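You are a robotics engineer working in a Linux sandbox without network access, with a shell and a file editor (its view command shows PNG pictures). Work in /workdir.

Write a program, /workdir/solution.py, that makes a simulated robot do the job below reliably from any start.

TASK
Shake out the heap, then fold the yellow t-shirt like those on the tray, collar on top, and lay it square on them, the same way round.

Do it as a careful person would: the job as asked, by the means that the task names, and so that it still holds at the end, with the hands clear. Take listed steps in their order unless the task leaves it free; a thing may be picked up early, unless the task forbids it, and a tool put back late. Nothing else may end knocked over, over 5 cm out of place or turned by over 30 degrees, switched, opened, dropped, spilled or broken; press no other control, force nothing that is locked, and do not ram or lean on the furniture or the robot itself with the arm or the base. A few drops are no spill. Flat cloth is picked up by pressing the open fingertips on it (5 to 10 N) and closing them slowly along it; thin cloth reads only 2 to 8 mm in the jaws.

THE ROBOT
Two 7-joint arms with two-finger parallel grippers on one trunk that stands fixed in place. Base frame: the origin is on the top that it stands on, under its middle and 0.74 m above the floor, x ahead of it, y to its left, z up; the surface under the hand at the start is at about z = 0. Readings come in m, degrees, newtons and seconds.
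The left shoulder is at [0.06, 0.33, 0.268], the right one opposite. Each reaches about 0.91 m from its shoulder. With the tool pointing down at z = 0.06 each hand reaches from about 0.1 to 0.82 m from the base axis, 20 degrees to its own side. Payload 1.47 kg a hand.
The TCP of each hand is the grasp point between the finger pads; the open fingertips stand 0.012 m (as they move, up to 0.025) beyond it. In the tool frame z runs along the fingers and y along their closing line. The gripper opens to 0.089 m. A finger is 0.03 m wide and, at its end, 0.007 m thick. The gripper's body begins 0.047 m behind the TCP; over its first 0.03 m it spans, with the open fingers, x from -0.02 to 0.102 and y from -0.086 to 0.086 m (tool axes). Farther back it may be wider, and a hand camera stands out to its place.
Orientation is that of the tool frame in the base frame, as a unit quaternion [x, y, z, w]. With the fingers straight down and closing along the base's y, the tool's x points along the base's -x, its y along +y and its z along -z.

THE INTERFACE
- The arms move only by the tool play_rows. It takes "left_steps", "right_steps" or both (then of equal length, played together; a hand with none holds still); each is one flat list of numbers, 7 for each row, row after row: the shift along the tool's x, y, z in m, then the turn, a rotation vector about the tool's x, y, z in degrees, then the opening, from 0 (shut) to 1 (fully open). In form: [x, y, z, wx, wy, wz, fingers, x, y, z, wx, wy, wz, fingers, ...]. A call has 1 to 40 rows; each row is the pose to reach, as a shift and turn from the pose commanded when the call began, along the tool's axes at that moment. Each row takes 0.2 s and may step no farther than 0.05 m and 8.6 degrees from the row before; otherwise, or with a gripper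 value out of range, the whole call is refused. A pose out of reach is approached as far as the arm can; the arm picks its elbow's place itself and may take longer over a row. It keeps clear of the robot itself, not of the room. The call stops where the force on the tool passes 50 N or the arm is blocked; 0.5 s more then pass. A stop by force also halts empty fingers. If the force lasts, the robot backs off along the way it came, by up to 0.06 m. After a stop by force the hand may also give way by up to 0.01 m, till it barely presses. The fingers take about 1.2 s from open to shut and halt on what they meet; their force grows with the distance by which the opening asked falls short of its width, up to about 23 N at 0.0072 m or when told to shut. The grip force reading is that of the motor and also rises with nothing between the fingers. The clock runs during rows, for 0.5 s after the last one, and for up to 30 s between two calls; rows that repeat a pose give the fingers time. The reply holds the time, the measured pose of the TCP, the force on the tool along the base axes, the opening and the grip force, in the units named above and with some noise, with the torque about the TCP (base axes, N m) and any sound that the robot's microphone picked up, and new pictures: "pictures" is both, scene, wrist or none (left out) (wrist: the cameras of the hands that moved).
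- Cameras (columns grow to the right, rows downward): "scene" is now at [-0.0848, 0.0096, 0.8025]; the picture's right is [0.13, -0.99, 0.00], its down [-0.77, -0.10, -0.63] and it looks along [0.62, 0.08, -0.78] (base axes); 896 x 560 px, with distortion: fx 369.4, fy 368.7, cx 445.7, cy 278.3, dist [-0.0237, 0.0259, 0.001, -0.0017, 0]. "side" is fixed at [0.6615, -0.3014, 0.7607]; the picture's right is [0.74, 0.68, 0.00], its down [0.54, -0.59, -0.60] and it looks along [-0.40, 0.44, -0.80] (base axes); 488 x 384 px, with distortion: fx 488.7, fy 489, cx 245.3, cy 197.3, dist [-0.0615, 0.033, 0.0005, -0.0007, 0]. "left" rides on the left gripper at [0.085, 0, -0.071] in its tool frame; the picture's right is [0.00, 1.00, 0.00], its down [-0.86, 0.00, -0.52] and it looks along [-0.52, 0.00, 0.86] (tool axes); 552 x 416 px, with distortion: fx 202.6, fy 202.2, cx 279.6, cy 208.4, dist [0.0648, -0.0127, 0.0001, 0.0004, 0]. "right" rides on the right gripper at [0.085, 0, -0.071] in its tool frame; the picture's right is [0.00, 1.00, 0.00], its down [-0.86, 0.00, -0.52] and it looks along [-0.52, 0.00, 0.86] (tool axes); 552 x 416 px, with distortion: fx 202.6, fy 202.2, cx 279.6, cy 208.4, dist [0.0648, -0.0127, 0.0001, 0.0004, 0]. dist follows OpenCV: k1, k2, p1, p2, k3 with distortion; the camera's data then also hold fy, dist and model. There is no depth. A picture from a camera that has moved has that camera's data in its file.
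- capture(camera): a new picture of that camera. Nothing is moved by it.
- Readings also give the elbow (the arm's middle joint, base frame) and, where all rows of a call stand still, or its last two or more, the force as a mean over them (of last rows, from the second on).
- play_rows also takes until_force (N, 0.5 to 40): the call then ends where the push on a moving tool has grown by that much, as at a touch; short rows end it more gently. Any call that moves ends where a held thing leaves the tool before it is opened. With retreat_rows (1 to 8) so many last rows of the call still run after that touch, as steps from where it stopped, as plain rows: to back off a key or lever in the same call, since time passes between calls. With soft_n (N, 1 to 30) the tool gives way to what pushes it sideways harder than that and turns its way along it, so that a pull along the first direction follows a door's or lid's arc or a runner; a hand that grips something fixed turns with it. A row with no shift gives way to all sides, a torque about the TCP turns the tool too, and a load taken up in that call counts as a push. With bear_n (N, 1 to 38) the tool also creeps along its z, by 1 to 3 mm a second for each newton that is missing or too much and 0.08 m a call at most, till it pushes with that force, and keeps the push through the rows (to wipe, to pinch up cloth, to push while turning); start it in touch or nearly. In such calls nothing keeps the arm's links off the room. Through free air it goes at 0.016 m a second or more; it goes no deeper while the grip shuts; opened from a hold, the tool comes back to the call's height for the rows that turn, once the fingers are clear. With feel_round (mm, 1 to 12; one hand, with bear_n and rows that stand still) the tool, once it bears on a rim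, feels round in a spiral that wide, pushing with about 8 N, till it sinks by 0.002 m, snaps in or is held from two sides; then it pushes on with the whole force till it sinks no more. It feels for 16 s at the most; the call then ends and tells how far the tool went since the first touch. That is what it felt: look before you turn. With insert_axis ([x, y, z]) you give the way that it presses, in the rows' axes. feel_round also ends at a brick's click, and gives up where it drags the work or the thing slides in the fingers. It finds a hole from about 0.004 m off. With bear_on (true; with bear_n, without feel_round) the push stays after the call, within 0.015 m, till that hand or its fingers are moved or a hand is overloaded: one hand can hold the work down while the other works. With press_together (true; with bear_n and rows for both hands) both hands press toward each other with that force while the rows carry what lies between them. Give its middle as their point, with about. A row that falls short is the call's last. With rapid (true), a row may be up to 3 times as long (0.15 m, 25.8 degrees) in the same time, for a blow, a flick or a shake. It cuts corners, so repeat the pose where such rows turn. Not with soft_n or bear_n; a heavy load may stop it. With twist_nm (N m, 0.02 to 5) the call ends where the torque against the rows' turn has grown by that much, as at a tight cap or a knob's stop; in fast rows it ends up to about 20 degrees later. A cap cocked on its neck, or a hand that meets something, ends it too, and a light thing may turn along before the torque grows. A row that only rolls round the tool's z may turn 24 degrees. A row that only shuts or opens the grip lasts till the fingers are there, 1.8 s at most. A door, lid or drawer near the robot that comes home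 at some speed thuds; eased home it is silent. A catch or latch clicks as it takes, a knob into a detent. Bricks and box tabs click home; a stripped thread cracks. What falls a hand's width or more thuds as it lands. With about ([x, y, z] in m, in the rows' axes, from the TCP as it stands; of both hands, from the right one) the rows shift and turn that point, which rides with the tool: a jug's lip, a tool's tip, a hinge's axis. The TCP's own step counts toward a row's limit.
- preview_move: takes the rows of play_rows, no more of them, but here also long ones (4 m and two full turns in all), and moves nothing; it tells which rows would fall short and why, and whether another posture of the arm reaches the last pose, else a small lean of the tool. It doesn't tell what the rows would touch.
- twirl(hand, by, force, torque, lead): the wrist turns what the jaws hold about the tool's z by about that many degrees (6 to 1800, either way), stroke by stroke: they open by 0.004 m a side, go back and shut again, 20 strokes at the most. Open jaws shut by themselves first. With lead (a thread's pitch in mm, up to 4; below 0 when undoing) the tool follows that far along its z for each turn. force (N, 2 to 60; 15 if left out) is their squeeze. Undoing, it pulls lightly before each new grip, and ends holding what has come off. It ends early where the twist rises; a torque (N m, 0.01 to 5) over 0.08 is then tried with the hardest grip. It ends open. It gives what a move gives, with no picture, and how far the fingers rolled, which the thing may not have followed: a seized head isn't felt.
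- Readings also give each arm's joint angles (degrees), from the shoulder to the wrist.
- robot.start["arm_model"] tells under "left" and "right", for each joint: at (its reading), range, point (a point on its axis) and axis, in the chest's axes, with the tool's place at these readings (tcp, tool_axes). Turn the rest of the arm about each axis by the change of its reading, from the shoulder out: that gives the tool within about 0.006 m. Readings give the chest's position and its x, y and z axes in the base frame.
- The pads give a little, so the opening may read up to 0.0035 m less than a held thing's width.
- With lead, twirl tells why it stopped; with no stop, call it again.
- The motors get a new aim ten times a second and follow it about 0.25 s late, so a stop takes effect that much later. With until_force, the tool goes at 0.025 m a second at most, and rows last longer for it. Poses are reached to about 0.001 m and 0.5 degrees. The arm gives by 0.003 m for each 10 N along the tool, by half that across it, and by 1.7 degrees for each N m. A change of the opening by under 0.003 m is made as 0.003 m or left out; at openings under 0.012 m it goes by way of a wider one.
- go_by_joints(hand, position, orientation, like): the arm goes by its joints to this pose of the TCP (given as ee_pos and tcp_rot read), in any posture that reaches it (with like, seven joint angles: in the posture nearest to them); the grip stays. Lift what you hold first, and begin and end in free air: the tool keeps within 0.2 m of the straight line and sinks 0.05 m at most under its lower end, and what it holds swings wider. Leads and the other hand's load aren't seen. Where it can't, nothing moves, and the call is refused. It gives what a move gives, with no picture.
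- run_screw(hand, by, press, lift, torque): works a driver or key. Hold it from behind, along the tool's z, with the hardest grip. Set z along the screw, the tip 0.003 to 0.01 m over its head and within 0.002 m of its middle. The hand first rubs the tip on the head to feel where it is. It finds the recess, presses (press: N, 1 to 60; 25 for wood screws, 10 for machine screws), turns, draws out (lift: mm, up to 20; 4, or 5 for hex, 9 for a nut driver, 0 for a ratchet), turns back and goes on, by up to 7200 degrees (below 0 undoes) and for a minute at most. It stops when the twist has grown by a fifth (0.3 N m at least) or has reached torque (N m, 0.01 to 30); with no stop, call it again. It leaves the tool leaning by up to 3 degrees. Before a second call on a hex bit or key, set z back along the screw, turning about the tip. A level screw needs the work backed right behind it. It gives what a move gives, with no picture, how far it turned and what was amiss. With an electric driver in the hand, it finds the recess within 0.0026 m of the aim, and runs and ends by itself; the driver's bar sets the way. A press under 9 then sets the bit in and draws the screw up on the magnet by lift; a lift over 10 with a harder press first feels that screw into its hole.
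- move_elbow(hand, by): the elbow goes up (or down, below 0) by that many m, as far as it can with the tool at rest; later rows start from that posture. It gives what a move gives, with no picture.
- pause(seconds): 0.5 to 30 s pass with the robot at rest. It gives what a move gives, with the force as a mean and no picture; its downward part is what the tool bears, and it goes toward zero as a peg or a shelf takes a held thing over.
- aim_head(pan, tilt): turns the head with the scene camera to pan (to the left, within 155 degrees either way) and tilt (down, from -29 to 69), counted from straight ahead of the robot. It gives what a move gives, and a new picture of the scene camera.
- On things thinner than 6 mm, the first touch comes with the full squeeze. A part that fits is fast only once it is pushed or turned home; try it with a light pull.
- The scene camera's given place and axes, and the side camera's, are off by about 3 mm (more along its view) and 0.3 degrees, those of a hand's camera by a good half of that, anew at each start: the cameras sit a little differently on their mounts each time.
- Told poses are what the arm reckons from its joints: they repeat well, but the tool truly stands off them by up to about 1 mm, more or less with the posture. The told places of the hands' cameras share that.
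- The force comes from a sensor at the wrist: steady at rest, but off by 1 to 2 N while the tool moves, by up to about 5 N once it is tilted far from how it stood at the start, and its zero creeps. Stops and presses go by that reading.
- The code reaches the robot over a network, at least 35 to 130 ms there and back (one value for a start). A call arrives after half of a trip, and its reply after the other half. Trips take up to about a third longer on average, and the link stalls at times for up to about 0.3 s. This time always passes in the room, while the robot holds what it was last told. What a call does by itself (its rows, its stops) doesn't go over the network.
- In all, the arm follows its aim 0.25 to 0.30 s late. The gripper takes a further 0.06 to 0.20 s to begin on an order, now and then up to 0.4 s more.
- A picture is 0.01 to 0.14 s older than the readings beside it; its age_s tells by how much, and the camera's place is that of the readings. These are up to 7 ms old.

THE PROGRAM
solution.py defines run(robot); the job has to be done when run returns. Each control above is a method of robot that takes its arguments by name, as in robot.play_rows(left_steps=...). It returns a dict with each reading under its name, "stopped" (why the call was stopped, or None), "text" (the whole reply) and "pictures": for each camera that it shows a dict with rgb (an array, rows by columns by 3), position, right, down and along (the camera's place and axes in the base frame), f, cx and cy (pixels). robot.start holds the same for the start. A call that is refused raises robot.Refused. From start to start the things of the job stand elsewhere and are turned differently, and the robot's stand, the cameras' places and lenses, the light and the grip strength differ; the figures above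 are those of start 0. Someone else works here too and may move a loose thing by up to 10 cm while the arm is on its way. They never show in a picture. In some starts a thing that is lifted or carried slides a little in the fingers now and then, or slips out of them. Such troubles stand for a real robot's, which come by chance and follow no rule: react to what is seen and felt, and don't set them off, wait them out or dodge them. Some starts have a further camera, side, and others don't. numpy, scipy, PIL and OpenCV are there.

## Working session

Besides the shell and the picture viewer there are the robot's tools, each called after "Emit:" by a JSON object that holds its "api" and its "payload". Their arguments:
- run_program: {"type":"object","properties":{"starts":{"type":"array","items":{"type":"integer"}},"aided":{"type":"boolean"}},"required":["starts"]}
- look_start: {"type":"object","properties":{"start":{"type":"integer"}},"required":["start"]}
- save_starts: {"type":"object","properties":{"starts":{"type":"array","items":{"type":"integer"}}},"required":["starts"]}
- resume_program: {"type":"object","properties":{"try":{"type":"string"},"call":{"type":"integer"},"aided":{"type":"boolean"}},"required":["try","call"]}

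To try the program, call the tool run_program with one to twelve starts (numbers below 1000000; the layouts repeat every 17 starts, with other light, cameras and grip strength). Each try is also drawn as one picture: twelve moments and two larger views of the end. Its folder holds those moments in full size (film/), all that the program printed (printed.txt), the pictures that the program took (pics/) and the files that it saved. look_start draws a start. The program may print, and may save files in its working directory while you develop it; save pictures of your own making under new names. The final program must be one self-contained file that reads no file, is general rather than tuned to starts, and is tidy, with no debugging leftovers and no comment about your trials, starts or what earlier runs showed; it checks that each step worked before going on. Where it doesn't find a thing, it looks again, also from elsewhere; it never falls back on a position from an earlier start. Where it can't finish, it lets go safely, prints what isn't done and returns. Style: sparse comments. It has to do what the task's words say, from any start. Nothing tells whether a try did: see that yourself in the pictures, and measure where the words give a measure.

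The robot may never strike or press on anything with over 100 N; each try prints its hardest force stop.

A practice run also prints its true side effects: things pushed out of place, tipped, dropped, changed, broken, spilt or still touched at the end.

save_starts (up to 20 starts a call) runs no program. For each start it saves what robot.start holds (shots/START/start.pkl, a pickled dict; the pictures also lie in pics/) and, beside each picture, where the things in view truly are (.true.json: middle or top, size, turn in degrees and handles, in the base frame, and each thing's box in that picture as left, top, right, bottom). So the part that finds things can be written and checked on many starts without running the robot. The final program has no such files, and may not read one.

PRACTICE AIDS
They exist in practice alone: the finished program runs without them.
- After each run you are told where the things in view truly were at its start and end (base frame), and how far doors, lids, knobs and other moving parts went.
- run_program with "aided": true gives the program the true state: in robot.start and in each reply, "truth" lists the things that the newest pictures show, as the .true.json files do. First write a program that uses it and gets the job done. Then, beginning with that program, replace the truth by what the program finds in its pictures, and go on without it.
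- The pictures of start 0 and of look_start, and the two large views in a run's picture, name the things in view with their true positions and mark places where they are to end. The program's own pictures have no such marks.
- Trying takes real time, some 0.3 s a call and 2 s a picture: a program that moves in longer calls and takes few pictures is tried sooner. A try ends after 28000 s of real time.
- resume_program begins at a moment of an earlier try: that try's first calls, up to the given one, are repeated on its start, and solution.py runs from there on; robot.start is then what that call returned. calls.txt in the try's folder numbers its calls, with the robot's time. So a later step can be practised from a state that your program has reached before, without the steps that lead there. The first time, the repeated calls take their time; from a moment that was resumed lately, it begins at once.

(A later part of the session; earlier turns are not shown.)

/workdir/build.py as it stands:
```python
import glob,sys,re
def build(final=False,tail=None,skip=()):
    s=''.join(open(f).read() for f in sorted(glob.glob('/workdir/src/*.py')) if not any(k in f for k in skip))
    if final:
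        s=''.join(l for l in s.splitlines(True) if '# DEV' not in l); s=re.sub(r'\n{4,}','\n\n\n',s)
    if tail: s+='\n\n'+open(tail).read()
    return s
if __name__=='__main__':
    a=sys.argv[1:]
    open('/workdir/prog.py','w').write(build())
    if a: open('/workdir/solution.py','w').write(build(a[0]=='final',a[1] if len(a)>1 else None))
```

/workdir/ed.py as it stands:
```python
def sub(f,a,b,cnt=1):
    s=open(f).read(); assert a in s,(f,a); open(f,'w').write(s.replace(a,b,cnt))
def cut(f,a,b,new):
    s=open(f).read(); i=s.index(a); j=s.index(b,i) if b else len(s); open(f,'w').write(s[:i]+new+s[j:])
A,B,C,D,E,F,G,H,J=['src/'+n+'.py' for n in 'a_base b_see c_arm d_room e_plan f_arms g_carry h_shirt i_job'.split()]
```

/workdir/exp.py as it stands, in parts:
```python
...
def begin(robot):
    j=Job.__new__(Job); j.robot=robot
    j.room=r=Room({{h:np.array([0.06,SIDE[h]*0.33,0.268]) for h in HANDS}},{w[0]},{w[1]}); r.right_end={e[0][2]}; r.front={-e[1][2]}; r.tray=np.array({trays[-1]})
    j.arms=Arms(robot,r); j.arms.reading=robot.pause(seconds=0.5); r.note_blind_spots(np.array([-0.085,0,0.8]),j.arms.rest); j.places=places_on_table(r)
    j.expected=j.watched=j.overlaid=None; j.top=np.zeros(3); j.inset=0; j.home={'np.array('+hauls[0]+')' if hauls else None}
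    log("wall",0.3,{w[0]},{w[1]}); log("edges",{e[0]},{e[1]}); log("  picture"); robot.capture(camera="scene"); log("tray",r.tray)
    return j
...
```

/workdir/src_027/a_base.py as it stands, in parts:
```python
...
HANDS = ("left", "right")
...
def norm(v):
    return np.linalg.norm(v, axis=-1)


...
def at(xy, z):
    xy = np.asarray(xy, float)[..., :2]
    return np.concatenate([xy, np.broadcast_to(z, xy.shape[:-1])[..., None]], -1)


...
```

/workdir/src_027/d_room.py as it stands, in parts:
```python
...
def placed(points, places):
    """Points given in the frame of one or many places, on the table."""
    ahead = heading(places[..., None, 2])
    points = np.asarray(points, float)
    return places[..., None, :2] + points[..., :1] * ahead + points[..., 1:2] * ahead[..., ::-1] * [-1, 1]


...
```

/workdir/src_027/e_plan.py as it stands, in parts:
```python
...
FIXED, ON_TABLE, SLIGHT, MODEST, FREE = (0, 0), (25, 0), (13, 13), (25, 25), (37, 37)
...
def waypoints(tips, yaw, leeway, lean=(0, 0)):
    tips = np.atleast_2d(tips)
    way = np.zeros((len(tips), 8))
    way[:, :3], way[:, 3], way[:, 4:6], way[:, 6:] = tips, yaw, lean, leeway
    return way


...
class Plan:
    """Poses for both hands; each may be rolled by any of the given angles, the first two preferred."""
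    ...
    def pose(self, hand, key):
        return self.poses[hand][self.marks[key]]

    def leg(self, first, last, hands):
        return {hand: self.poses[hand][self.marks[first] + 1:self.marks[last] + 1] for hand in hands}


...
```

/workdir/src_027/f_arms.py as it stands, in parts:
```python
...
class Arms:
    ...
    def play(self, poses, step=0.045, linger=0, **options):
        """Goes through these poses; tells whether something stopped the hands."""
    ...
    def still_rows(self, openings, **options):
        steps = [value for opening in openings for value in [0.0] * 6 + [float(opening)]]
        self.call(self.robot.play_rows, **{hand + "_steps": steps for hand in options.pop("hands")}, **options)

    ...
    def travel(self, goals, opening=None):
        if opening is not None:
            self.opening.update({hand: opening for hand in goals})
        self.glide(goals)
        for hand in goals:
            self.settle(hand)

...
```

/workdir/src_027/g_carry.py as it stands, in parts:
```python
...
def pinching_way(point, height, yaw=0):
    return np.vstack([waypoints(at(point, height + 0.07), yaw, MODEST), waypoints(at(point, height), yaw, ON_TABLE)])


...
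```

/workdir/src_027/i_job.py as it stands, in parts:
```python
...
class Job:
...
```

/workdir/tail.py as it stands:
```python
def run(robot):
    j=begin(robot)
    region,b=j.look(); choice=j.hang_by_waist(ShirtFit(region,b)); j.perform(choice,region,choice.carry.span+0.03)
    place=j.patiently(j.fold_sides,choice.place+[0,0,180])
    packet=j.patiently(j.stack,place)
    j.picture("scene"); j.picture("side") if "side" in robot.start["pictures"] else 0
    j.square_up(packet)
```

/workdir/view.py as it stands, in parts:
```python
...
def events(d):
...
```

```bash
cd /workdir && python3 - <<'E'
from ed import *
sub('exp.py',"j.inset=0; j.home={'np.array('+hauls[0]+')' if hauls else None}","j.stands=[{'np.array('+hauls[0]+')' if hauls else ''}]")
E
cat > tail_pinch.py <<'E'
def run(robot):
    import json
    Q=json.load(open('/workdir/queue.json')); P=Q.pop(0); json.dump(Q,open('/workdir/queue.json','w'))
    j=Job.__new__(Job); j.robot=robot
    j=begin(robot); arms=j.arms
    b=np.array(P['b']); pts=placed([[P['x'],P['y']],[P['x'],-P['y']]],b)
    plans=[Plan(j.room,{h:np.vstack([pinching_way(p,0.01,b[2]),waypoints(at(p,0.33),b[2],MODEST)]) for h,p in zip(hs,pts)},{h:[0,180] for h in HANDS}) for hs in (HANDS,HANDS[::-1])]
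    plan=min(plans,key=lambda p:p.cost)
    arms.travel({h:plan.pose(h,0) for h in HANDS},P['o'])
    arms.play(plan.leg(0,1,HANDS))
    arms.opening.update({h:0.0 for h in HANDS})
    arms.still_rows([P['o']]*P.get('wait',3)+list(np.linspace(P['o'],0,P['n']+1)[1:]),hands=HANDS,bear_n=P['f'])
    w=[arms.reading[h+'_gripper_width'] for h in HANDS]; z=[arms.pose(h)[2] for h in HANDS]
    arms.play(plan.leg(1,2,HANDS))
    r=robot.capture(camera='scene'); y=[t for t in r['truth'] if t['name'].startswith('yellow')][0]
    H=np.array(y['own_corners'][:2]); hz=[H[norm(H[:,:2]-arms.pose(h)[:2]).argmin(),2] for h in HANDS]
    P.pop('b'); out=f"{P} w {np.round(np.array(w)*1000,1)} z {np.round(np.array(z)*1000,1)} -> {[round(arms.reading[h+'_gripper_width']*1000,1) for h in HANDS]} hem z {hz} lean {[round(norm(plan.pose(h,1)[4:])) for h in HANDS]} cost {plan.cost:.0f}"
    print(out); open('/workdir/results.txt','a').write(out+'\n')
E
python3 exp.py 027 13 83 tail_pinch.py; python3 - <<'E'
from view import events
for n,c in ((13,'83'),(22,'93'),(2,'96'),(11,'152')):
    e=[e for e in events(f'runs/027_start{n}') if e['n']==c][0]
    print(n,[l[:150] for l in e['l'] if l.startswith(('cloth','carry'))])
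    if n in(2,11): print(''.join(l[:150].rstrip()+'\n' for l in e['l'] if l.startswith('    '))[:1900])
E
```

```text
13 ['cloth [0.392, -0.087] area 0.537 bunting [0.365, -0.081, 209.35] [1.1449999809265137, 1.1430000066757202, 1.1540000438690186, 1.1339999437332153, 1.14', "carry ('right', 'left') from [[0.385, -0.19], [0.523, -0.113]] to [0.381, 0.028, -14.75] travel -0.055 cost 0.219 9.414\n"]
22 ['cloth [0.326, -0.042] area 0.508 bunting [0.337, -0.013, 128.794] [1.1419999599456787, 1.1410000324249268, 1.1540000438690186, 1.128999948501587, 1.13', "carry ('left', 'right') from [[0.236, -0.057], [0.338, -0.17]] to [0.244, -0.071, -105.25] travel -0.055 cost 3.391 9.323\n"]
2 ['cloth [0.331, -0.072] area 0.52 bunting [0.33, -0.092, 301.308] [1.1410000324249268, 1.1419999599456787, 1.1540000438690186, 1.1299999952316284, 1.144', "carry ('right', 'left') from [[0.444, -0.08], [0.364, 0.057]] to [0.359, 0.119, 44.25] travel -0.055 cost -0.857 7.067\n"]
    l 246.5 [0.364, 0.057, 0.08] [-60, -3, -11] F [0.2, -0.3, 0.1] w 0.0376 [44, -3, -7, 144, 19, 35, -37]
    r 246.5 [0.443, -0.08, 0.079] [-59, -6, 10] F [0.0, 0.0, 0.0] w 0.0376 [-3, 10, 32, 129, 10, 43, 80]
    r 248.0 [0.443, -0.08, 0.079] [-59, -6, 10] F [0.0, -0.1, 0.0] w 0.0376 [28, 9, 0, 129, 18, 44, 74]

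11 ['cloth [0.38, -0.079] area 0.528 bunting [0.356, -0.073, 209.453] [1.1449999809265137, 1.1410000324249268, 1.1540000438690186, 1.128999948501587, 1.144', "carry ('right', 'left') from [[0.377, -0.181], [0.51, -0.107]] to [0.379, 0.027, -15.25] travel -0.055 cost 0.326 10.6\n"]
    l 417.5 [0.511, -0.105, 0.08] [29, -11, -6] F [0.2, -0.2, -0.3] w 0.0368 [37, 42, 4, 78, 10, 65, 65]
    r 417.5 [0.377, -0.182, 0.08] [29, 11, -3] F [-0.4, 0.3, 0.1] w 0.0375 [0, -19, 32, 160, 2, 28, 0]
    r 418.9 [0.378, -0.182, 0.081] [29, 11, -4] F [-0.5, 0.3, 0.0] w 0.0375 [28, -16, 0, 159, -17, 30, 13]
```

```bash
cd /workdir && for n in 2 11; do k=$(grep -n "travel -0.055" runs/027_start$n/log.txt | head -1 | cut -d: -f1); sed -n "$((k+7)),$((k+20))p" runs/027_start$n/log.txt | cut -c1-170; echo; done
python3 - <<'E'
import json
b=[0.365,-0.081,209.35]
Q=[dict(b=b,x=0.036,y=0.105,o=o,f=f,n=n) for o,f,n in ((0.42,7,2),(0.65,7,2),(0.65,10,6),(0.42,10,6))]
json.dump(Q,open('/workdir/queue.json','w'))
E
```

```text
    l 249.0 [0.365, 0.056, 0.01] [-60, 0, 0] F [0.1, -0.6, 0.0] w 0.0376 [48, 10, -6, 142, 2, 27, -20] 
    r 249.0 [0.442, -0.076, 0.009] [-60, -6, 10] F [0.1, 0.0, 0.2] w 0.0376 [28, 18, 2, 130, 21, 34, 71] 
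    l 256.2 [0.366, 0.055, 0.005] [-60, 0, 0] F [-0.4, -0.1, 7.7] w 0.0072 [48, 11, -5, 142, 2, 27, -20] 
    r 256.2 [0.443, -0.074, 0.007] [-60, -6, 10] F [0.0, -0.1, 6.9] w 0.0061 [28, 18, 2, 130, 21, 33, 72] 
    l 260.0 [0.265, 0.138, 0.386] [-46, 8, -8] F [0.9, -0.9, -0.5] w 0.0064 [40, -46, 1, 128, 2, 87, -5] 
    r 260.0 [0.374, 0.025, 0.385] [-46, -9, 9] F [-0.2, 0.6, -0.8] w 0.0061 [34, 1, 8, 86, 12, 93, 88] 
    l 261.1 [0.262, 0.14, 0.387] [-46, 8, -9] F [0.1, -0.1, -0.2] w 0.0000 [40, -47, 1, 128, 2, 87, -5] stopped in row 1 (right hand): the force on the tool changed by as
    r 261.1 [0.377, 0.021, 0.385] [-46, -9, 8] F [0.2, -0.3, -0.7] w 0.0061 [33, 1, 8, 86, 12, 93, 88] stopped in row 1 (right hand): the force on the tool changed by as 
    l 261.9 [0.265, 0.137, 0.387] [-46, 8, -9] F [-0.1, -0.1, 0.0] w 0.0000 [40, -46, 1, 128, 2, 87, -5] 
    r 261.9 [0.373, 0.025, 0.385] [-46, -9, 9] F [0.0, -0.3, -0.7] w 0.0061 [34, 1, 8, 87, 12, 93, 88] 
setback the cloth is not in the fingers
    l 263.5 [0.266, 0.137, 0.387] [-46, 8, -9] F [-0.2, 0.0, -0.1] w 0.0536 [40, -46, 1, 128, 2, 87, -5] 
  travel 0.4
    l 265.7 [0.25, 0.242, 0.28] [-25, 0, 0] F [0.0, -0.3, -0.2] w 0.0536 [30, -55, -3, 146, -2, 89, 3] 

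    l 420.2 [0.505, -0.109, 0.01] [30, -10, -6] F [0.2, 0.0, -0.4] w 0.0368 [40, 47, 2, 81, 12, 57, 64] 
    r 420.2 [0.377, -0.182, 0.01] [29, 0, 0] F [-0.7, 0.6, 0.1] w 0.0375 [30, 1, -5, 154, 0, 24, -5] 
    l 427.4 [0.505, -0.111, 0.005] [30, -10, -6] F [-1.0, 1.4, 8.5] w 0.0064 [40, 47, 2, 81, 12, 56, 64] 
    r 427.4 [0.378, -0.18, 0.006] [29, 1, 0] F [0.1, 0.8, 5.6] w 0.0048 [30, 2, -5, 154, 1, 23, -5] 
    l 432.1 [0.347, 0.118, 0.385] [75, 23, -7] F [-0.9, -2.2, 0.5] w 0.0055 [33, -42, 7, 131, -5, 69, 115] 
    r 432.1 [0.306, -0.032, 0.386] [75, -6, 10] F [0.0, 1.9, -0.6] w 0.0048 [44, -19, -2, 107, 11, 89, -32] 
    l 433.2 [0.35, 0.126, 0.385] [75, 23, -7] F [-0.1, -0.4, 0.3] w 0.0000 [33, -42, 6, 131, -5, 69, 113] stopped in row 1 (left hand): the held thing left the tool; the 
    r 433.2 [0.305, -0.042, 0.386] [75, -6, 10] F [-0.5, 0.4, -0.7] w 0.0044 [44, -20, -2, 108, 11, 89, -33] stopped in row 1 (left hand): the held thing left the tool; t
    l 434.0 [0.349, 0.121, 0.385] [75, 23, -7] F [-0.1, -0.3, 0.5] w 0.0000 [33, -42, 6, 131, -5, 69, 114] 
    r 434.0 [0.306, -0.037, 0.386] [75, -6, 10] F [-0.3, 0.1, -0.5] w 0.0044 [44, -19, -2, 108, 11, 89, -32] 
setback the cloth is not in the fingers
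    l 435.7 [0.349, 0.121, 0.385] [75, 23, -7] F [0.1, -0.1, 0.5] w 0.0536 [33, -42, 6, 131, -5, 69, 114] 
  travel 2.8
    l 442.7 [0.25, 0.242, 0.281] [-25, 0, 0] F [0.3, -0.4, -0.1] w 0.0536 [54, -58, -17, 145, -14, 92, 20] 
```

Emit:
{"api": "resume_program", "payload": {"try": "027_start13", "call": 83, "aided": true}}

```text
start 13: the program ran to its end; ended at 221 s after 8 calls; force stops 0; side effects: fete tee is still touched; picture: runs/028_start13/film.png
truly, at the start (base frame, m): yellow t-shirt middle [0.474, -0.042, 0.038], its own corners (two of the hem, then the upper outer ends) [[0.52, 0.03, 0.002], [0.496, -0.057, 0.002], [0.376, -0.013, 0.001], [0.566, -0.022, 0.001]], the middle of its top edge [0.38, -0.095, 0.001], 17% lying open; folded yellow t-shirt middle [0.385, -0.527, 0.039], turned -43.0 degrees; folded yellow t-shirt middle [0.388, -0.517, 0.018], turned -45.0 degrees; cream parts tray middle [0.387, -0.521, 0.006], turned -44.0 degrees
truly, at the end (base frame, m): yellow t-shirt middle [0.346, -0.085, 0.197], its own corners (two of the hem, then the upper outer ends) [[0.378, -0.251, 0.002], [0.221, 0.035, 0.009], [0.284, -0.004, 0.321], [0.387, -0.207, 0.19]], the middle of its top edge [0.273, -0.124, 0.316], 21% lying open
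{'x': 0.036, 'y': 0.105, 'o': 0.42, 'f': 7, 'n': 2} w [4.  3.6] z [5.5 5.3] -> [4.0, 3.6] hem z [np.float64(0.009), np.float64(0.002)] lean [0, 0] cost 0
```

Emit:
{"api": "resume_program", "payload": {"try": "027_start13", "call": 83, "aided": true}}

```text
start 13: the program ran to its end; ended at 221 s after 8 calls; force stops 0; side effects: fete tee is still touched; picture: runs/029_start13/film.png
truly, at the start (base frame, m): yellow t-shirt middle [0.474, -0.042, 0.038], its own corners (two of the hem, then the upper outer ends) [[0.52, 0.03, 0.002], [0.496, -0.057, 0.002], [0.376, -0.013, 0.001], [0.566, -0.022, 0.001]], the middle of its top edge [0.38, -0.095, 0.001], 17% lying open; folded yellow t-shirt middle [0.385, -0.527, 0.039], turned -43.0 degrees; folded yellow t-shirt middle [0.388, -0.517, 0.018], turned -45.0 degrees; cream parts tray middle [0.387, -0.521, 0.006], turned -44.0 degrees
truly, at the end (base frame, m): yellow t-shirt middle [0.355, -0.084, 0.277], its own corners (two of the hem, then the upper outer ends) [[0.346, -0.194, 0.285], [0.248, -0.044, 0.274], [0.288, -0.006, 0.322], [0.399, -0.189, 0.197]], the middle of its top edge [0.277, -0.13, 0.315], 22% lying open
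{'x': 0.036, 'y': 0.105, 'o': 0.65, 'f': 7, 'n': 2} w [7.2 7.2] z [7.  5.9] -> [6.8, 6.8] hem z [np.float64(0.274), np.float64(0.285)] lean [0, 0] cost 0
```

```bash
cat /workdir/results.txt
```

```text
{'x': 0.036, 'y': 0.105, 'o': 0.42, 'f': 7, 'n': 2} w [4.  3.6] z [5.5 5.3] -> [4.0, 3.6] hem z [np.float64(0.009), np.float64(0.002)] lean [0, 0] cost 0
{'x': 0.036, 'y': 0.105, 'o': 0.65, 'f': 7, 'n': 2} w [7.2 7.2] z [7.  5.9] -> [6.8, 6.8] hem z [np.float64(0.274), np.float64(0.285)] lean [0, 0] cost 0
```

```bash
cd /workdir && f(){ cut -c1-${1:-175}; }; echo 13; k=$(grep -n "^haul" runs/027_start13/log.txt | head -1 | cut -d: -f1); tail -n +$k runs/027_start13/log.txt | grep -E "^(haul|rim|    r|tray|setb|NOT)" | f | head -14; echo 15; grep -E "^(haul|rim)" runs/027_start15/log.txt | head -12 | f 120; echo 11; k=$(grep -n "^  travel [0-9][0-9][0-9]" runs/027_start11/log.txt | head -1 | cut -d: -f1); tail -n +$((k-8)) runs/027_start11/log.txt | grep -E "^(step|carry|short|  trav|    [lr]|setb)" | f 200| head -60
```

```text
13
haul right 1 [0.384, -0.526, 46.013] [0.556, -0.219, -44.75] 1.157 0.943
    r 458.3 [0.514, -0.391, 0.111] [-44, -13, -13] F [-1.3, 0.6, 0.1] w 0.0144 [4, 14, -6, 114, -13, 65, 49] 
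rim [0.387, -0.523, 46.763] [0.004, 0.0] [0.9480000138282776, 0.02800000086426735, 0.024000000208616257, 0.9240000247955322]
    r 459.8 [0.489, -0.414, 0.023] [-44, -13, -13] F [-1.1, 0.6, 0.1] w 0.0144 [2, 20, -7, 124, -15, 50, 50] 
    r 461.9 [0.489, -0.415, 0.007] [-44, -12, -13] F [-0.2, 0.4, 1.8] w 0.0144 [2, 21, -8, 124, -15, 46, 51] 
    r 463.3 [0.489, -0.415, 0.008] [-44, -12, -13] F [-1.6, 0.9, 5.9] w 0.0048 [2, 21, -8, 124, -15, 47, 51] 
    r 467.6 [0.673, -0.305, 0.012] [-105, -17, 5] F [-0.2, 0.3, 2.3] w 0.0000 [4, 60, -8, 56, 11, 82, 102] stopped in row 19 (right hand): the held thing left the tool; the co
    r 468.8 [0.672, -0.304, 0.011] [-105, -17, 5] F [-0.6, 0.7, 0.2] w 0.0148 [4, 60, -8, 56, 11, 82, 102] 
    r 470.3 [0.672, -0.303, 0.117] [-105, -17, 5] F [-0.8, 0.7, 0.4] w 0.0148 [4, 54, -8, 49, 11, 94, 103] 
rim [0.504, -0.275, -14.03] [-0.022, -0.027] [0.16500000655651093, 0.15299999713897705, 0.11599999666213989, 0.0]
    r 476.2 [0.479, -0.237, 0.39] [-20, 12, 0] F [-1.0, 0.8, -0.1] w 0.0888 [15, -18, -1, 108, -3, 78, 35] 
tray [0.516, -0.304, -0.285] [0.9509999752044678, 0.6420000195503235, 0.7080000042915344, 0.7549999952316284] bunting [0.515, -0.299, 1.565] [1.1380000114440918, 1.12999999523
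setback the tray could not be slid to its place
    r 479.8 [0.479, -0.237, 0.39] [-20, 12, 0] F [-1.0, 1.0, 0.0] w 0.0528 [15, -18, -1, 108, -3, 78, 35] 
15
haul right 1 [0.411, -0.464, 66.843] [0.498, -0.644, 44.75] 0.429 0.292
rim [0.412, -0.462, 67.343] [0.002, 0.0] [0.9670000076293945, 0.0, 0.027000000700354576, 0.9190000295639038]
rim [0.412, -0.463, 66.843] [-0.001, -0.0] [0.9670000076293945, 0.008999999612569809, 0.017999999225139618, 0.9679999947
haul right 1 [0.412, -0.463, 66.843] [0.498, -0.644, 44.75] 0.425 0.29
rim [0.412, -0.462, 67.343] [0.001, 0.0] [0.9670000076293945, 0.0, 0.05000000074505806, 0.9169999957084656]
rim [0.412, -0.462, 67.343] [0.0, 0.0] [0.968999981880188, 0.0, 0.08900000154972076, 0.9179999828338623]
haul right 1 [0.412, -0.462, 67.343] [0.498, -0.644, 44.75] 0.417 0.281
rim [0.411, -0.463, 67.093] [-0.001, 0.0] [0.9700000286102295, 0.009999999776482582, 0.04100000113248825, 0.954999983310
rim [0.506, -0.63, 45.55] [0.016, 0.004] [0.9829999804496765, 0.0, 0.05999999865889549, 0.921999990940094]
haul right 1 [0.506, -0.63, 45.55] [0.498, -0.644, 44.75] 0.392 0.001
rim [0.506, -0.631, 45.3] [-0.0, -0.0] [0.9869999885559082, 0.0, 0.03999999910593033, 0.9210000038146973]
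rim [0.507, -0.635, 45.05] [0.007, -0.002] [0.9879999756813049, 0.0, 0.02500000037252903, 0.9169999957084656]
11
    r 668.6 [0.406, 0.267, 0.009] [179, 12, 0] F [-0.4, 0.0, 0.6] w 0.0375 [73, 54, -14, 73, 0, 49, -114] 
    r 675.6 [0.408, 0.268, 0.007] [179, 12, 0] F [-0.8, -1.5, 6.5] w 0.0039 [72, 54, -14, 72, 0, 49, -115] 
    r 683.4 [0.336, -0.333, 0.556] [119, 0, 0] F [-0.4, 0.3, -0.7] w 0.0023 [36, -19, -21, 71, -9, 126, -109] 
    r 687.4 [0.335, -0.333, 0.556] [118, 0, 0] F [-0.2, 0.2, -1.0] w 0.0023 [36, -19, -22, 71, -9, 127, -108] 
    r 694.5 [0.339, 0.268, 0.015] [-176, -1, 12] F [-0.4, -0.3, -0.1] w 0.0023 [62, 42, 2, 92, 9, 36, -127] 
    r 695.9 [0.339, 0.268, 0.015] [-176, -1, 12] F [-0.6, 0.1, 0.0] w 0.0315 [62, 42, 2, 92, 9, 36, -127] 
    r 697.0 [0.337, 0.268, 0.085] [-176, -13, 20] F [-0.4, -0.1, 0.2] w 0.0315 [50, 37, 11, 91, 22, 44, -140] 
  travel 209.0
    r 698.1 [0.337, 0.268, 0.093] [-176, -7, 20] F [-0.5, 0.1, 0.0] w 0.0315 [54, 33, 9, 96, 18, 38, -137] 
short right [-0.006, 0.582, -0.157, -188.119, -7.11, 20.373] t: 698.1
  travel 408.9
    r 708.0 [0.342, -0.313, 0.252] [13, 0, 0] F [-0.3, 0.2, -0.2] w 0.0315 [3, -39, 0, 143, 0, 76, -9] 
    r 709.9 [0.266, -0.366, 0.281] [-10, 0, 0] F [-0.5, -0.1, 0.0] w 0.0315 [-7, -55, -2, 146, -2, 89, 2] 
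step ends
carry ('right', 'left') from [[0.384, -0.219], [0.34, 0.272]] to [0.492, 0.026, 29.75] travel -0.3 cost 3.534 6.64
  travel 1.6
    l 722.5 [0.341, 0.27, 0.078] [-2, 9, 8] F [0.2, -0.4, 0.1] w 0.0375 [9, -30, 11, 169, -9, 35, 24] 
    r 722.5 [0.384, -0.22, 0.078] [14, 0, 0] F [-0.1, 0.1, 0.2] w 0.0375 [6, -12, 13, 152, 4, 40, 2] 
    l 723.9 [0.34, 0.272, 0.008] [-2, 0, 0] F [0.4, -0.3, 0.1] w 0.0375 [11, -9, 1, 167, 0, 22, 10] 
    r 723.9 [0.383, -0.219, 0.008] [14, 0, 0] F [-0.5, 0.2, 0.4] w 0.0375 [6, 1, 13, 156, -1, 24, 5] 
    l 731.1 [0.342, 0.271, 0.003] [-2, 0, 0] F [-0.1, -1.7, 7.2] w 0.0032 [11, -7, 0, 166, 0, 21, 10] 
    r 731.1 [0.385, -0.218, 0.003] [14, 0, 0] F [-1.3, 2.1, 6.6] w 0.0032 [5, 2, 13, 155, 0, 23, 5] 
    l 736.3 [0.109, 0.09, 0.398] [23, -22, -9] F [0.7, -0.8, -0.6] w 0.0028 [16, -44, 18, 120, 34, 116, 62] 
    r 736.3 [0.352, -0.336, 0.397] [39, 0, 0] F [-0.6, 0.9, -0.2] w 0.0028 [9, -33, -6, 114, -4, 98, -35] 
    l 738.1 [0.101, 0.105, 0.398] [23, -22, -9] F [1.7, -2.4, -0.7] w 0.0032 [17, -47, 16, 122, 33, 117, 61] stopped in row 2 (right hand): the force on the tool changed by as much as was asked; the 
    r 738.1 [0.36, -0.349, 0.397] [39, 0, 0] F [-1.8, 2.5, -0.2] w 0.0032 [8, -31, -8, 113, -4, 98, -37] stopped in row 2 (right hand): the force on the tool changed by as much as was asked; the 
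    l 738.9 [0.103, 0.1, 0.398] [23, -22, -9] F [1.2, -1.7, -0.8] w 0.0028 [17, -46, 16, 122, 34, 117, 62] 
    r 738.9 [0.357, -0.346, 0.397] [39, 0, 0] F [-1.3, 1.7, -0.1] w 0.0032 [9, -32, -7, 114, -4, 98, -37] 
    l 741.3 [0.104, 0.1, 0.398] [23, -22, -9] F [1.2, -1.6, -0.7] w 0.0028 [17, -46, 16, 121, 33, 116, 62] 
    r 741.3 [0.358, -0.345, 0.397] [39, 0, 0] F [-1.3, 1.4, -0.1] w 0.0032 [8, -32, -7, 114, -4, 98, -37] 
    l 746.7 [0.364, 0.248, 0.014] [23, 14, 19] F [1.3, -2.4, 0.4] w 0.0028 [-44, -16, 74, 164, -24, 19, 76] 
    r 746.7 [0.619, -0.196, 0.013] [39, 0, 0] F [-1.6, 1.5, 0.3] w 0.0032 [14, 34, -1, 103, 1, 43, -26] 
    l 747.9 [0.364, 0.25, 0.013] [23, 14, 19] F [0.5, -0.8, -0.1] w 0.0308 [-44, -16, 74, 164, -25, 19, 76] 
    r 747.9 [0.619, -0.198, 0.013] [39, 0, 0] F [-0.5, 0.0, 0.3] w 0.0313 [14, 34, -1, 103, 1, 43, -26] 
    l 748.9 [0.365, 0.249, 0.084] [23, 14, 19] F [0.6, -0.7, -0.3] w 0.0308 [-13, -28, 46, 163, -7, 34, 59] 
    r 748.9 [0.619, -0.196, 0.083] [39, 0, 0] F [-0.5, -0.2, -0.4] w 0.0313 [14, 27, -1, 101, 0, 52, -26] 
  travel 1.8
    l 753.9 [0.25, 0.241, 0.281] [-25, 0, 0] F [0.3, -0.3, -0.2] w 0.0308 [16, -55, 5, 146, 4, 89, -6] 
    r 753.9 [0.267, -0.366, 0.279] [-10, 0, 0] F [-0.3, 0.0, 0.1] w 0.0313 [0, -56, -6, 146, -5, 89, 6] 
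step ends
carry ('right', 'left') from [[0.628, -0.187], [0.143, 0.046]] to [0.294, -0.114, -135.25] travel -0.24 cost 4.331 11.064
  travel 1.4
    l 766.4 [0.144, 0.047, 0.078] [-4, 0, 0] F [0.1, -0.2, 0.2] w 0.0368 [22, -35, 56, 159, 38, 50, 41] 
    r 766.4 [0.628, -0.189, 0.079] [-22, 0, 0] F [-0.4, -0.5, 0.2] w 0.0373 [10, 30, 5, 98, -4, 53, 38] 
    l 768.3 [0.144, 0.047, 0.078] [-4, 0, 1] F [0.3, -0.4, -0.2] w 0.0368 [71, -22, 2, 161, 1, 41, 69] 
    l 769.6 [0.144, 0.046, 0.009] [-4, 0, 0] F [0.2, -0.5, 0.0] w 0.0368 [70, -7, 3, 164, 2, 23, 69] 
    r 769.6 [0.627, -0.187, 0.008] [-22, 0, 0] F [-0.7, -0.2, -0.3] w 0.0373 [10, 37, 5, 100, -4, 44, 38] 
    l 776.8 [0.144, 0.044, 0.004] [-3, 0, 0] F [0.3, -0.2, 7.1] w 0.0055 [70, -6, 4, 164, 1, 21, 70] 
    r 776.8 [0.63, -0.187, 0.004] [-21, 0, 0] F [-1.2, -0.7, 7.4] w 0.0044 [10, 37, 4, 100, -4, 43, 38] 
    l 781.5 [0.278, 0.245, 0.398] [-23, 5, 11] F [0.4, -0.6, -0.8] w 0.0053 [66, -44, -15, 119, -22, 110, 26] 
    r 781.5 [0.653, -0.138, 0.395] [-41, 16, 18] F [-0.7, 0.3, -0.2] w 0.0028 [7, 14, 7, 77, 13, 71, 52] 
    l 783.1 [0.259, 0.264, 0.398] [-23, 4, 11] F [1.7, -2.0, -0.5] w 0.0053 [65, -49, -14, 121, -22, 113, 26] 
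    r 783.1 [0.672, -0.157, 0.395] [-41, 15, 18] F [-1.9, 1.3, -0.3] w 0.0028 [5, 17, 6, 71, 14, 73, 50] 
    l 785.6 [0.259, 0.264, 0.397] [-23, 4, 11] F [1.6, -1.8, -0.5] w 0.0053 [66, -49, -14, 121, -22, 113, 26] 
    r 785.6 [0.672, -0.158, 0.399] [-41, 16, 18] F [-1.8, 1.2, 0.6] w 0.0028 [5, 17, 6, 72, 14, 73, 50] 
    l 790.5 [0.1, 0.082, 0.014] [-23, -24, -3] F [0.9, -0.1, -0.2] w 0.0053 [101, -13, -39, 166, 26, 35, 17] 
    r 790.5 [0.485, -0.31, 0.011] [-41, 0, 0] F [-0.5, -0.4, 0.5] w 0.0028 [3, 13, 0, 138, 0, 30, 44] 
    l 791.9 [0.1, 0.081, 0.014] [-23, -24, -3] F [0.7, -0.2, -0.5] w 0.0313 [101, -13, -39, 166, 26, 35, 17] 
    r 791.9 [0.486, -0.31, 0.012] [-41, 0, 0] F [-0.5, 0.1, 0.0] w 0.0308 [3, 13, 0, 138, 0, 30, 44] 
    l 793.0 [0.1, 0.08, 0.084] [-23, -24, -3] F [0.3, -0.1, -0.5] w 0.0313 [90, -29, -30, 165, 11, 50, 33] 
```

```bash
cd /workdir && f(){ cut -c1-${1:-175}; }; echo 11; grep -A9 "793.0 .0.1," runs/027_start11/log.txt | f 330; tail -5 runs/027_start11/log.txt | f 200; grep -A30 "^short right" runs/027_start11/log.txt | grep -v "^left\|^right_[ef]" | head -12 | f 500; echo 15; k=$(grep -n "^haul" runs/027_start15/log.txt | head -1 | cut -d: -f1); sed -n "$k,$((k+22))p" runs/027_start15/log.txt | grep "^    r" | f 230; echo 16;  grep -B12 -A3 "passed its limit" runs/027_start16/log.txt | grep -E "^(step|carry|short|  trav|    [lr]|setb)" | f 200; echo 25; grep -B8 "refused" runs/027_start25/log.txt | f 200
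```

```text
11
    l 793.0 [0.1, 0.08, 0.084] [-23, -24, -3] F [0.3, -0.1, -0.5] w 0.0313 [90, -29, -30, 165, 11, 50, 33] 
    r 793.0 [0.487, -0.31, 0.084] [-41, 0, 0] F [-0.4, 0.0, -0.4] w 0.0308 [3, 2, -1, 136, 0, 42, 43] 
  travel 1.6
    l 795.1 [0.104, 0.086, 0.152] [-23, -25, -4] F [0.6, -0.2, -0.8] w 0.0313 [83, -39, -24, 159, 10, 65, 36] stopped in row 4 (left hand): the arm was blocked (forearm on something outside); the comm
    r 795.1 [0.482, -0.311, 0.156] [-41, 0, 0] F [-0.3, 0.1, 0.0] w 0.0308 [3, -6, -1, 132, 0, 54, 43] stopped in row 4 (left hand): the arm was blocked (forearm on something outside); the comm
short left [-0.146, -0.156, -0.128, 1.943, -24.765, -4.03] t: 795.1
left_ee_pos: [0.1144, 0.0873, 0.1734]
left_tcp_rot: [0.956, -0.195, -0.203, 0.077]
left_force: [0.6, -0.2, -0.8]
left_ft_torque: [0.04, 0.15, -0.07]
    l 802.3 [0.25, 0.241, 0.28] [-25, 0, 0] F [0.4, -0.2, -0.1] w 0.0531 [24, -55, 0, 146, 0, 89, 0] 
NOT DONE the shirt is not folded neatly on the pile
    l 803.1 [0.25, 0.241, 0.28] [-25, 0, 0] F [0.4, -0.2, -0.1] w 0.0531 [25, -55, 0, 146, 0, 89, 0] 
    r 803.1 [0.267, -0.366, 0.281] [-10, 0, 0] F [-0.3, 0.2, 0.1] w 0.0536 [3, -56, -8, 146, -6, 90, 9] 
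  picture scene [('yellow', [[0.086, 0.086, 0.003], [0.383, 0.052, 0.009], [0.488, -0.308, 0.016], [0.373, 0.157, 0.001]], [0.549, -0.055, 0.01], 0.57, 0.034, [0.361, -0.037, 0.008], None), ('folded',
short right [-0.006, 0.582, -0.157, -188.119, -7.11, 20.373] t: 698.1
right_tcp_rot: [-0.037, 0.982, 0.179, -0.055]
right_gripper_width: 0.0315
right_gripper_force: 0.1
right_joint angles: [53.5, 33.2, 8.8, 95.8, 18.5, 38.4, -137.3]
  travel 408.9
    r 708.0 [0.342, -0.313, 0.252] [13, 0, 0] F [-0.3, 0.2, -0.2] w 0.0315 [3, -39, 0, 143, 0, 76, -9] 
    r 709.9 [0.266, -0.366, 0.281] [-10, 0, 0] F [-0.5, -0.1, 0.0] w 0.0315 [-7, -55, -2, 146, -2, 89, 2] 
  picture scene [('yellow', [[0.363, -0.001, 0.003], [0.329, -0.167, 0.002], [0.385, -0.229, 0.005], [0.309, 0.258, 0.001]], [0.384, 0.002, 0.006], 0.4, 0.043, [0.324, 0.003, 0.015], None), ('folded', None, None, None, None, [0.51, -0.523, 0.039], -33.0), ('folded', None, None, None, None, [0.509, -0.506, 0.018], -36.0), ('cream ', None, None, None, None, [0.511, -0.517, 0.006], -35.0)]
cloth [0.334, -0.006] area 0.461 bunting [0.399, 0.037, 13.52] [0.699999988079071, 1.003000020980835, 1.1319999694824219, 0.9879999756813049, 1.0429999828338623]
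fit [0.459, -0.139, 267.243, 83.498, -0.021] 1.519 length 0.5246546
step ends
15
    r 32.4 [0.484, -0.291, 0.111] [-23, -7, -16] F [-0.5, 0.0, -0.3] w 0.0148 [-7, 8, 20, 124, -19, 62, 48] 
    r 33.7 [0.484, -0.291, 0.11] [-23, -7, -16] F [0.0, 0.2, -0.3] w 0.0148 [11, 7, 2, 124, -17, 61, 46] 
    r 35.4 [0.469, -0.326, 0.023] [-23, -7, -16] F [0.0, 0.6, 0.6] w 0.0148 [9, 14, -1, 132, -21, 46, 47] 
    r 37.0 [0.468, -0.326, 0.008] [-23, -7, -17] F [-0.5, -0.7, -0.1] w 0.0148 [9, 16, -1, 132, -23, 43, 49] stopped in row 1 (right hand): the force on the tool changed by as much as was asked; the 
    r 38.3 [0.469, -0.326, 0.01] [-23, -7, -17] F [-1.2, -1.1, 4.0] w 0.0000 [9, 16, -1, 132, -23, 44, 49] 
    r 39.9 [0.469, -0.326, 0.01] [-23, -7, -17] F [-0.3, 0.2, -0.3] w 0.0148 [9, 16, -1, 132, -23, 43, 49] 
    r 41.6 [0.484, -0.289, 0.114] [-23, -7, -17] F [-0.5, -0.1, -0.2] w 0.0148 [12, 7, 2, 124, -17, 61, 46] 
    r 45.2 [0.486, -0.292, 0.111] [-23, -7, -16] F [-0.5, 0.1, -0.2] w 0.0148 [11, 8, 2, 124, -17, 61, 45] 
    r 46.8 [0.469, -0.326, 0.023] [-23, -7, -17] F [-0.2, 0.1, 0.0] w 0.0148 [9, 14, -1, 132, -22, 46, 48] 
    r 48.5 [0.469, -0.326, 0.008] [-23, -7, -16] F [-1.0, -0.2, 0.1] w 0.0152 [9, 16, -1, 132, -22, 43, 48] stopped in row 1 (right hand): the force on the tool changed by as much as was asked; the 
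    r 49.7 [0.469, -0.326, 0.01] [-23, -7, -16] F [-0.9, -1.3, 3.8] w 0.0000 [9, 16, -1, 132, -22, 43, 48] 
    r 51.4 [0.469, -0.326, 0.01] [-23, -7, -16] F [-0.3, 0.0, -0.3] w 0.0148 [9, 16, -1, 132, -22, 44, 48] 
    r 53.1 [0.484, -0.289, 0.114] [-23, -7, -16] F [0.1, 0.2, -0.3] w 0.0148 [11, 7, 2, 124, -16, 61, 46] 
16
    l 226.0 [0.36, 0.206, 0.008] [-91, 0, 0] F [-0.3, -0.1, 0.3] w 0.0376 [28, -2, -5, 159, 0, 23, -69] 
    r 226.0 [0.346, -0.261, 0.009] [-87, 0, 0] F [0.2, -0.2, 0.4] w 0.0369 [11, -7, 2, 165, 1, 23, 99] 
    l 229.3 [0.363, 0.205, 0.004] [-91, 1, 0] F [-0.3, 0.1, 8.6] w 0.0042 [28, -1, -5, 159, 0, 21, -69] 
    r 229.3 [0.348, -0.261, 0.003] [-86, 0, 0] F [0.4, -0.8, 6.8] w 0.0061 [11, -6, 2, 164, 2, 21, 98] 
    l 233.4 [0.408, 0.007, 0.396] [-89, 35, 1] F [-0.2, -0.6, -0.3] w 0.0042 [26, -21, 25, 116, -21, 62, -32] 
    r 233.4 [0.41, -0.462, 0.397] [-84, 36, 3] F [0.4, 0.2, -1.1] w 0.0053 [5, -52, -24, 137, -8, 58, 71] 
    l 235.4 [0.408, 0.034, 0.395] [-89, 35, 1] F [0.3, -2.3, -0.6] w 0.0042 [26, -26, 22, 120, -19, 61, -35] stopped in row 3 (right hand): the force on the tool changed by as much as was asked; the 
    r 235.4 [0.41, -0.487, 0.397] [-84, 36, 3] F [0.5, 2.4, -1.0] w 0.0053 [6, -50, -27, 135, -8, 58, 67] stopped in row 3 (right hand): the force on the tool changed by as much as was asked; the 
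    l 236.2 [0.408, 0.028, 0.395] [-89, 35, 1] F [-0.1, -1.2, -0.4] w 0.0042 [26, -25, 22, 120, -20, 61, -34] 
    r 236.2 [0.41, -0.482, 0.397] [-84, 36, 3] F [0.9, 1.2, -0.9] w 0.0053 [5, -50, -26, 135, -8, 58, 68] 
    l 237.5 [0.411, 0.022, 0.392] [-89, 38, -2] F [0.7, -2.1, -2.5] w 0.0042 [26, -26, 23, 123, -21, 55, -32] stopped in row 4 (left hand): the force on the tool passed its limit at 50 N (the readings
    r 237.5 [0.414, -0.488, 0.388] [-84, 39, 2] F [0.4, 1.8, -1.7] w 0.0053 [4, -52, -27, 140, -8, 52, 67] stopped in row 4 (left hand): the force on the tool passed its limit at 50 N (the readings
    l 242.3 [0.167, 0.026, 0.015] [-89, -12, 0] F [0.2, -1.5, 0.0] w 0.0042 [43, -1, 23, 154, 20, 33, -41] 
    r 242.3 [0.171, -0.484, 0.015] [-85, -14, 20] F [-0.2, 1.0, 0.2] w 0.0053 [-4, -13, -53, 162, -14, 52, 41] 
25
    r 211.2 [0.463, -0.262, 0.015] [100, 16, -18] F [-0.2, 0.2, 0.8] w 0.0312 [134, -18, -118, 144, -72, 39, -24] 
    l 213.1 [0.458, 0.288, 0.084] [-84, 19, 14] F [-0.1, 0.0, 0.0] w 0.0307 [10, -9, 1, 154, -44, 24, -35] 
    r 213.1 [0.462, -0.262, 0.084] [100, 15, -19] F [-0.2, 0.1, 0.3] w 0.0312 [132, 12, -113, 149, -25, 29, -60] 
  travel 3.1
    l 220.2 [0.267, 0.364, 0.28] [10, 0, 0] F [0.0, -0.1, 0.1] w 0.0307 [-4, -55, -3, 146, -3, 89, 4] 
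    r 220.2 [0.267, -0.366, 0.281] [-10, 0, 0] F [-0.2, -0.1, 0.2] w 0.0312 [126, 63, -156, 144, 22, 96, -30] 
  travel 1.5
    r 224.0 [0.366, -0.073, 0.22] [40, 0, 0] F [0.0, 0.0, 0.2] w 0.0312 [134, 51, -115, 125, 45, 84, -38] 
setback a move was refused (it found no way there; nothing moved)
```

```bash
cd /workdir && N=9 W=1 python3 view.py 027 16 25
```

```text
(no output)
```

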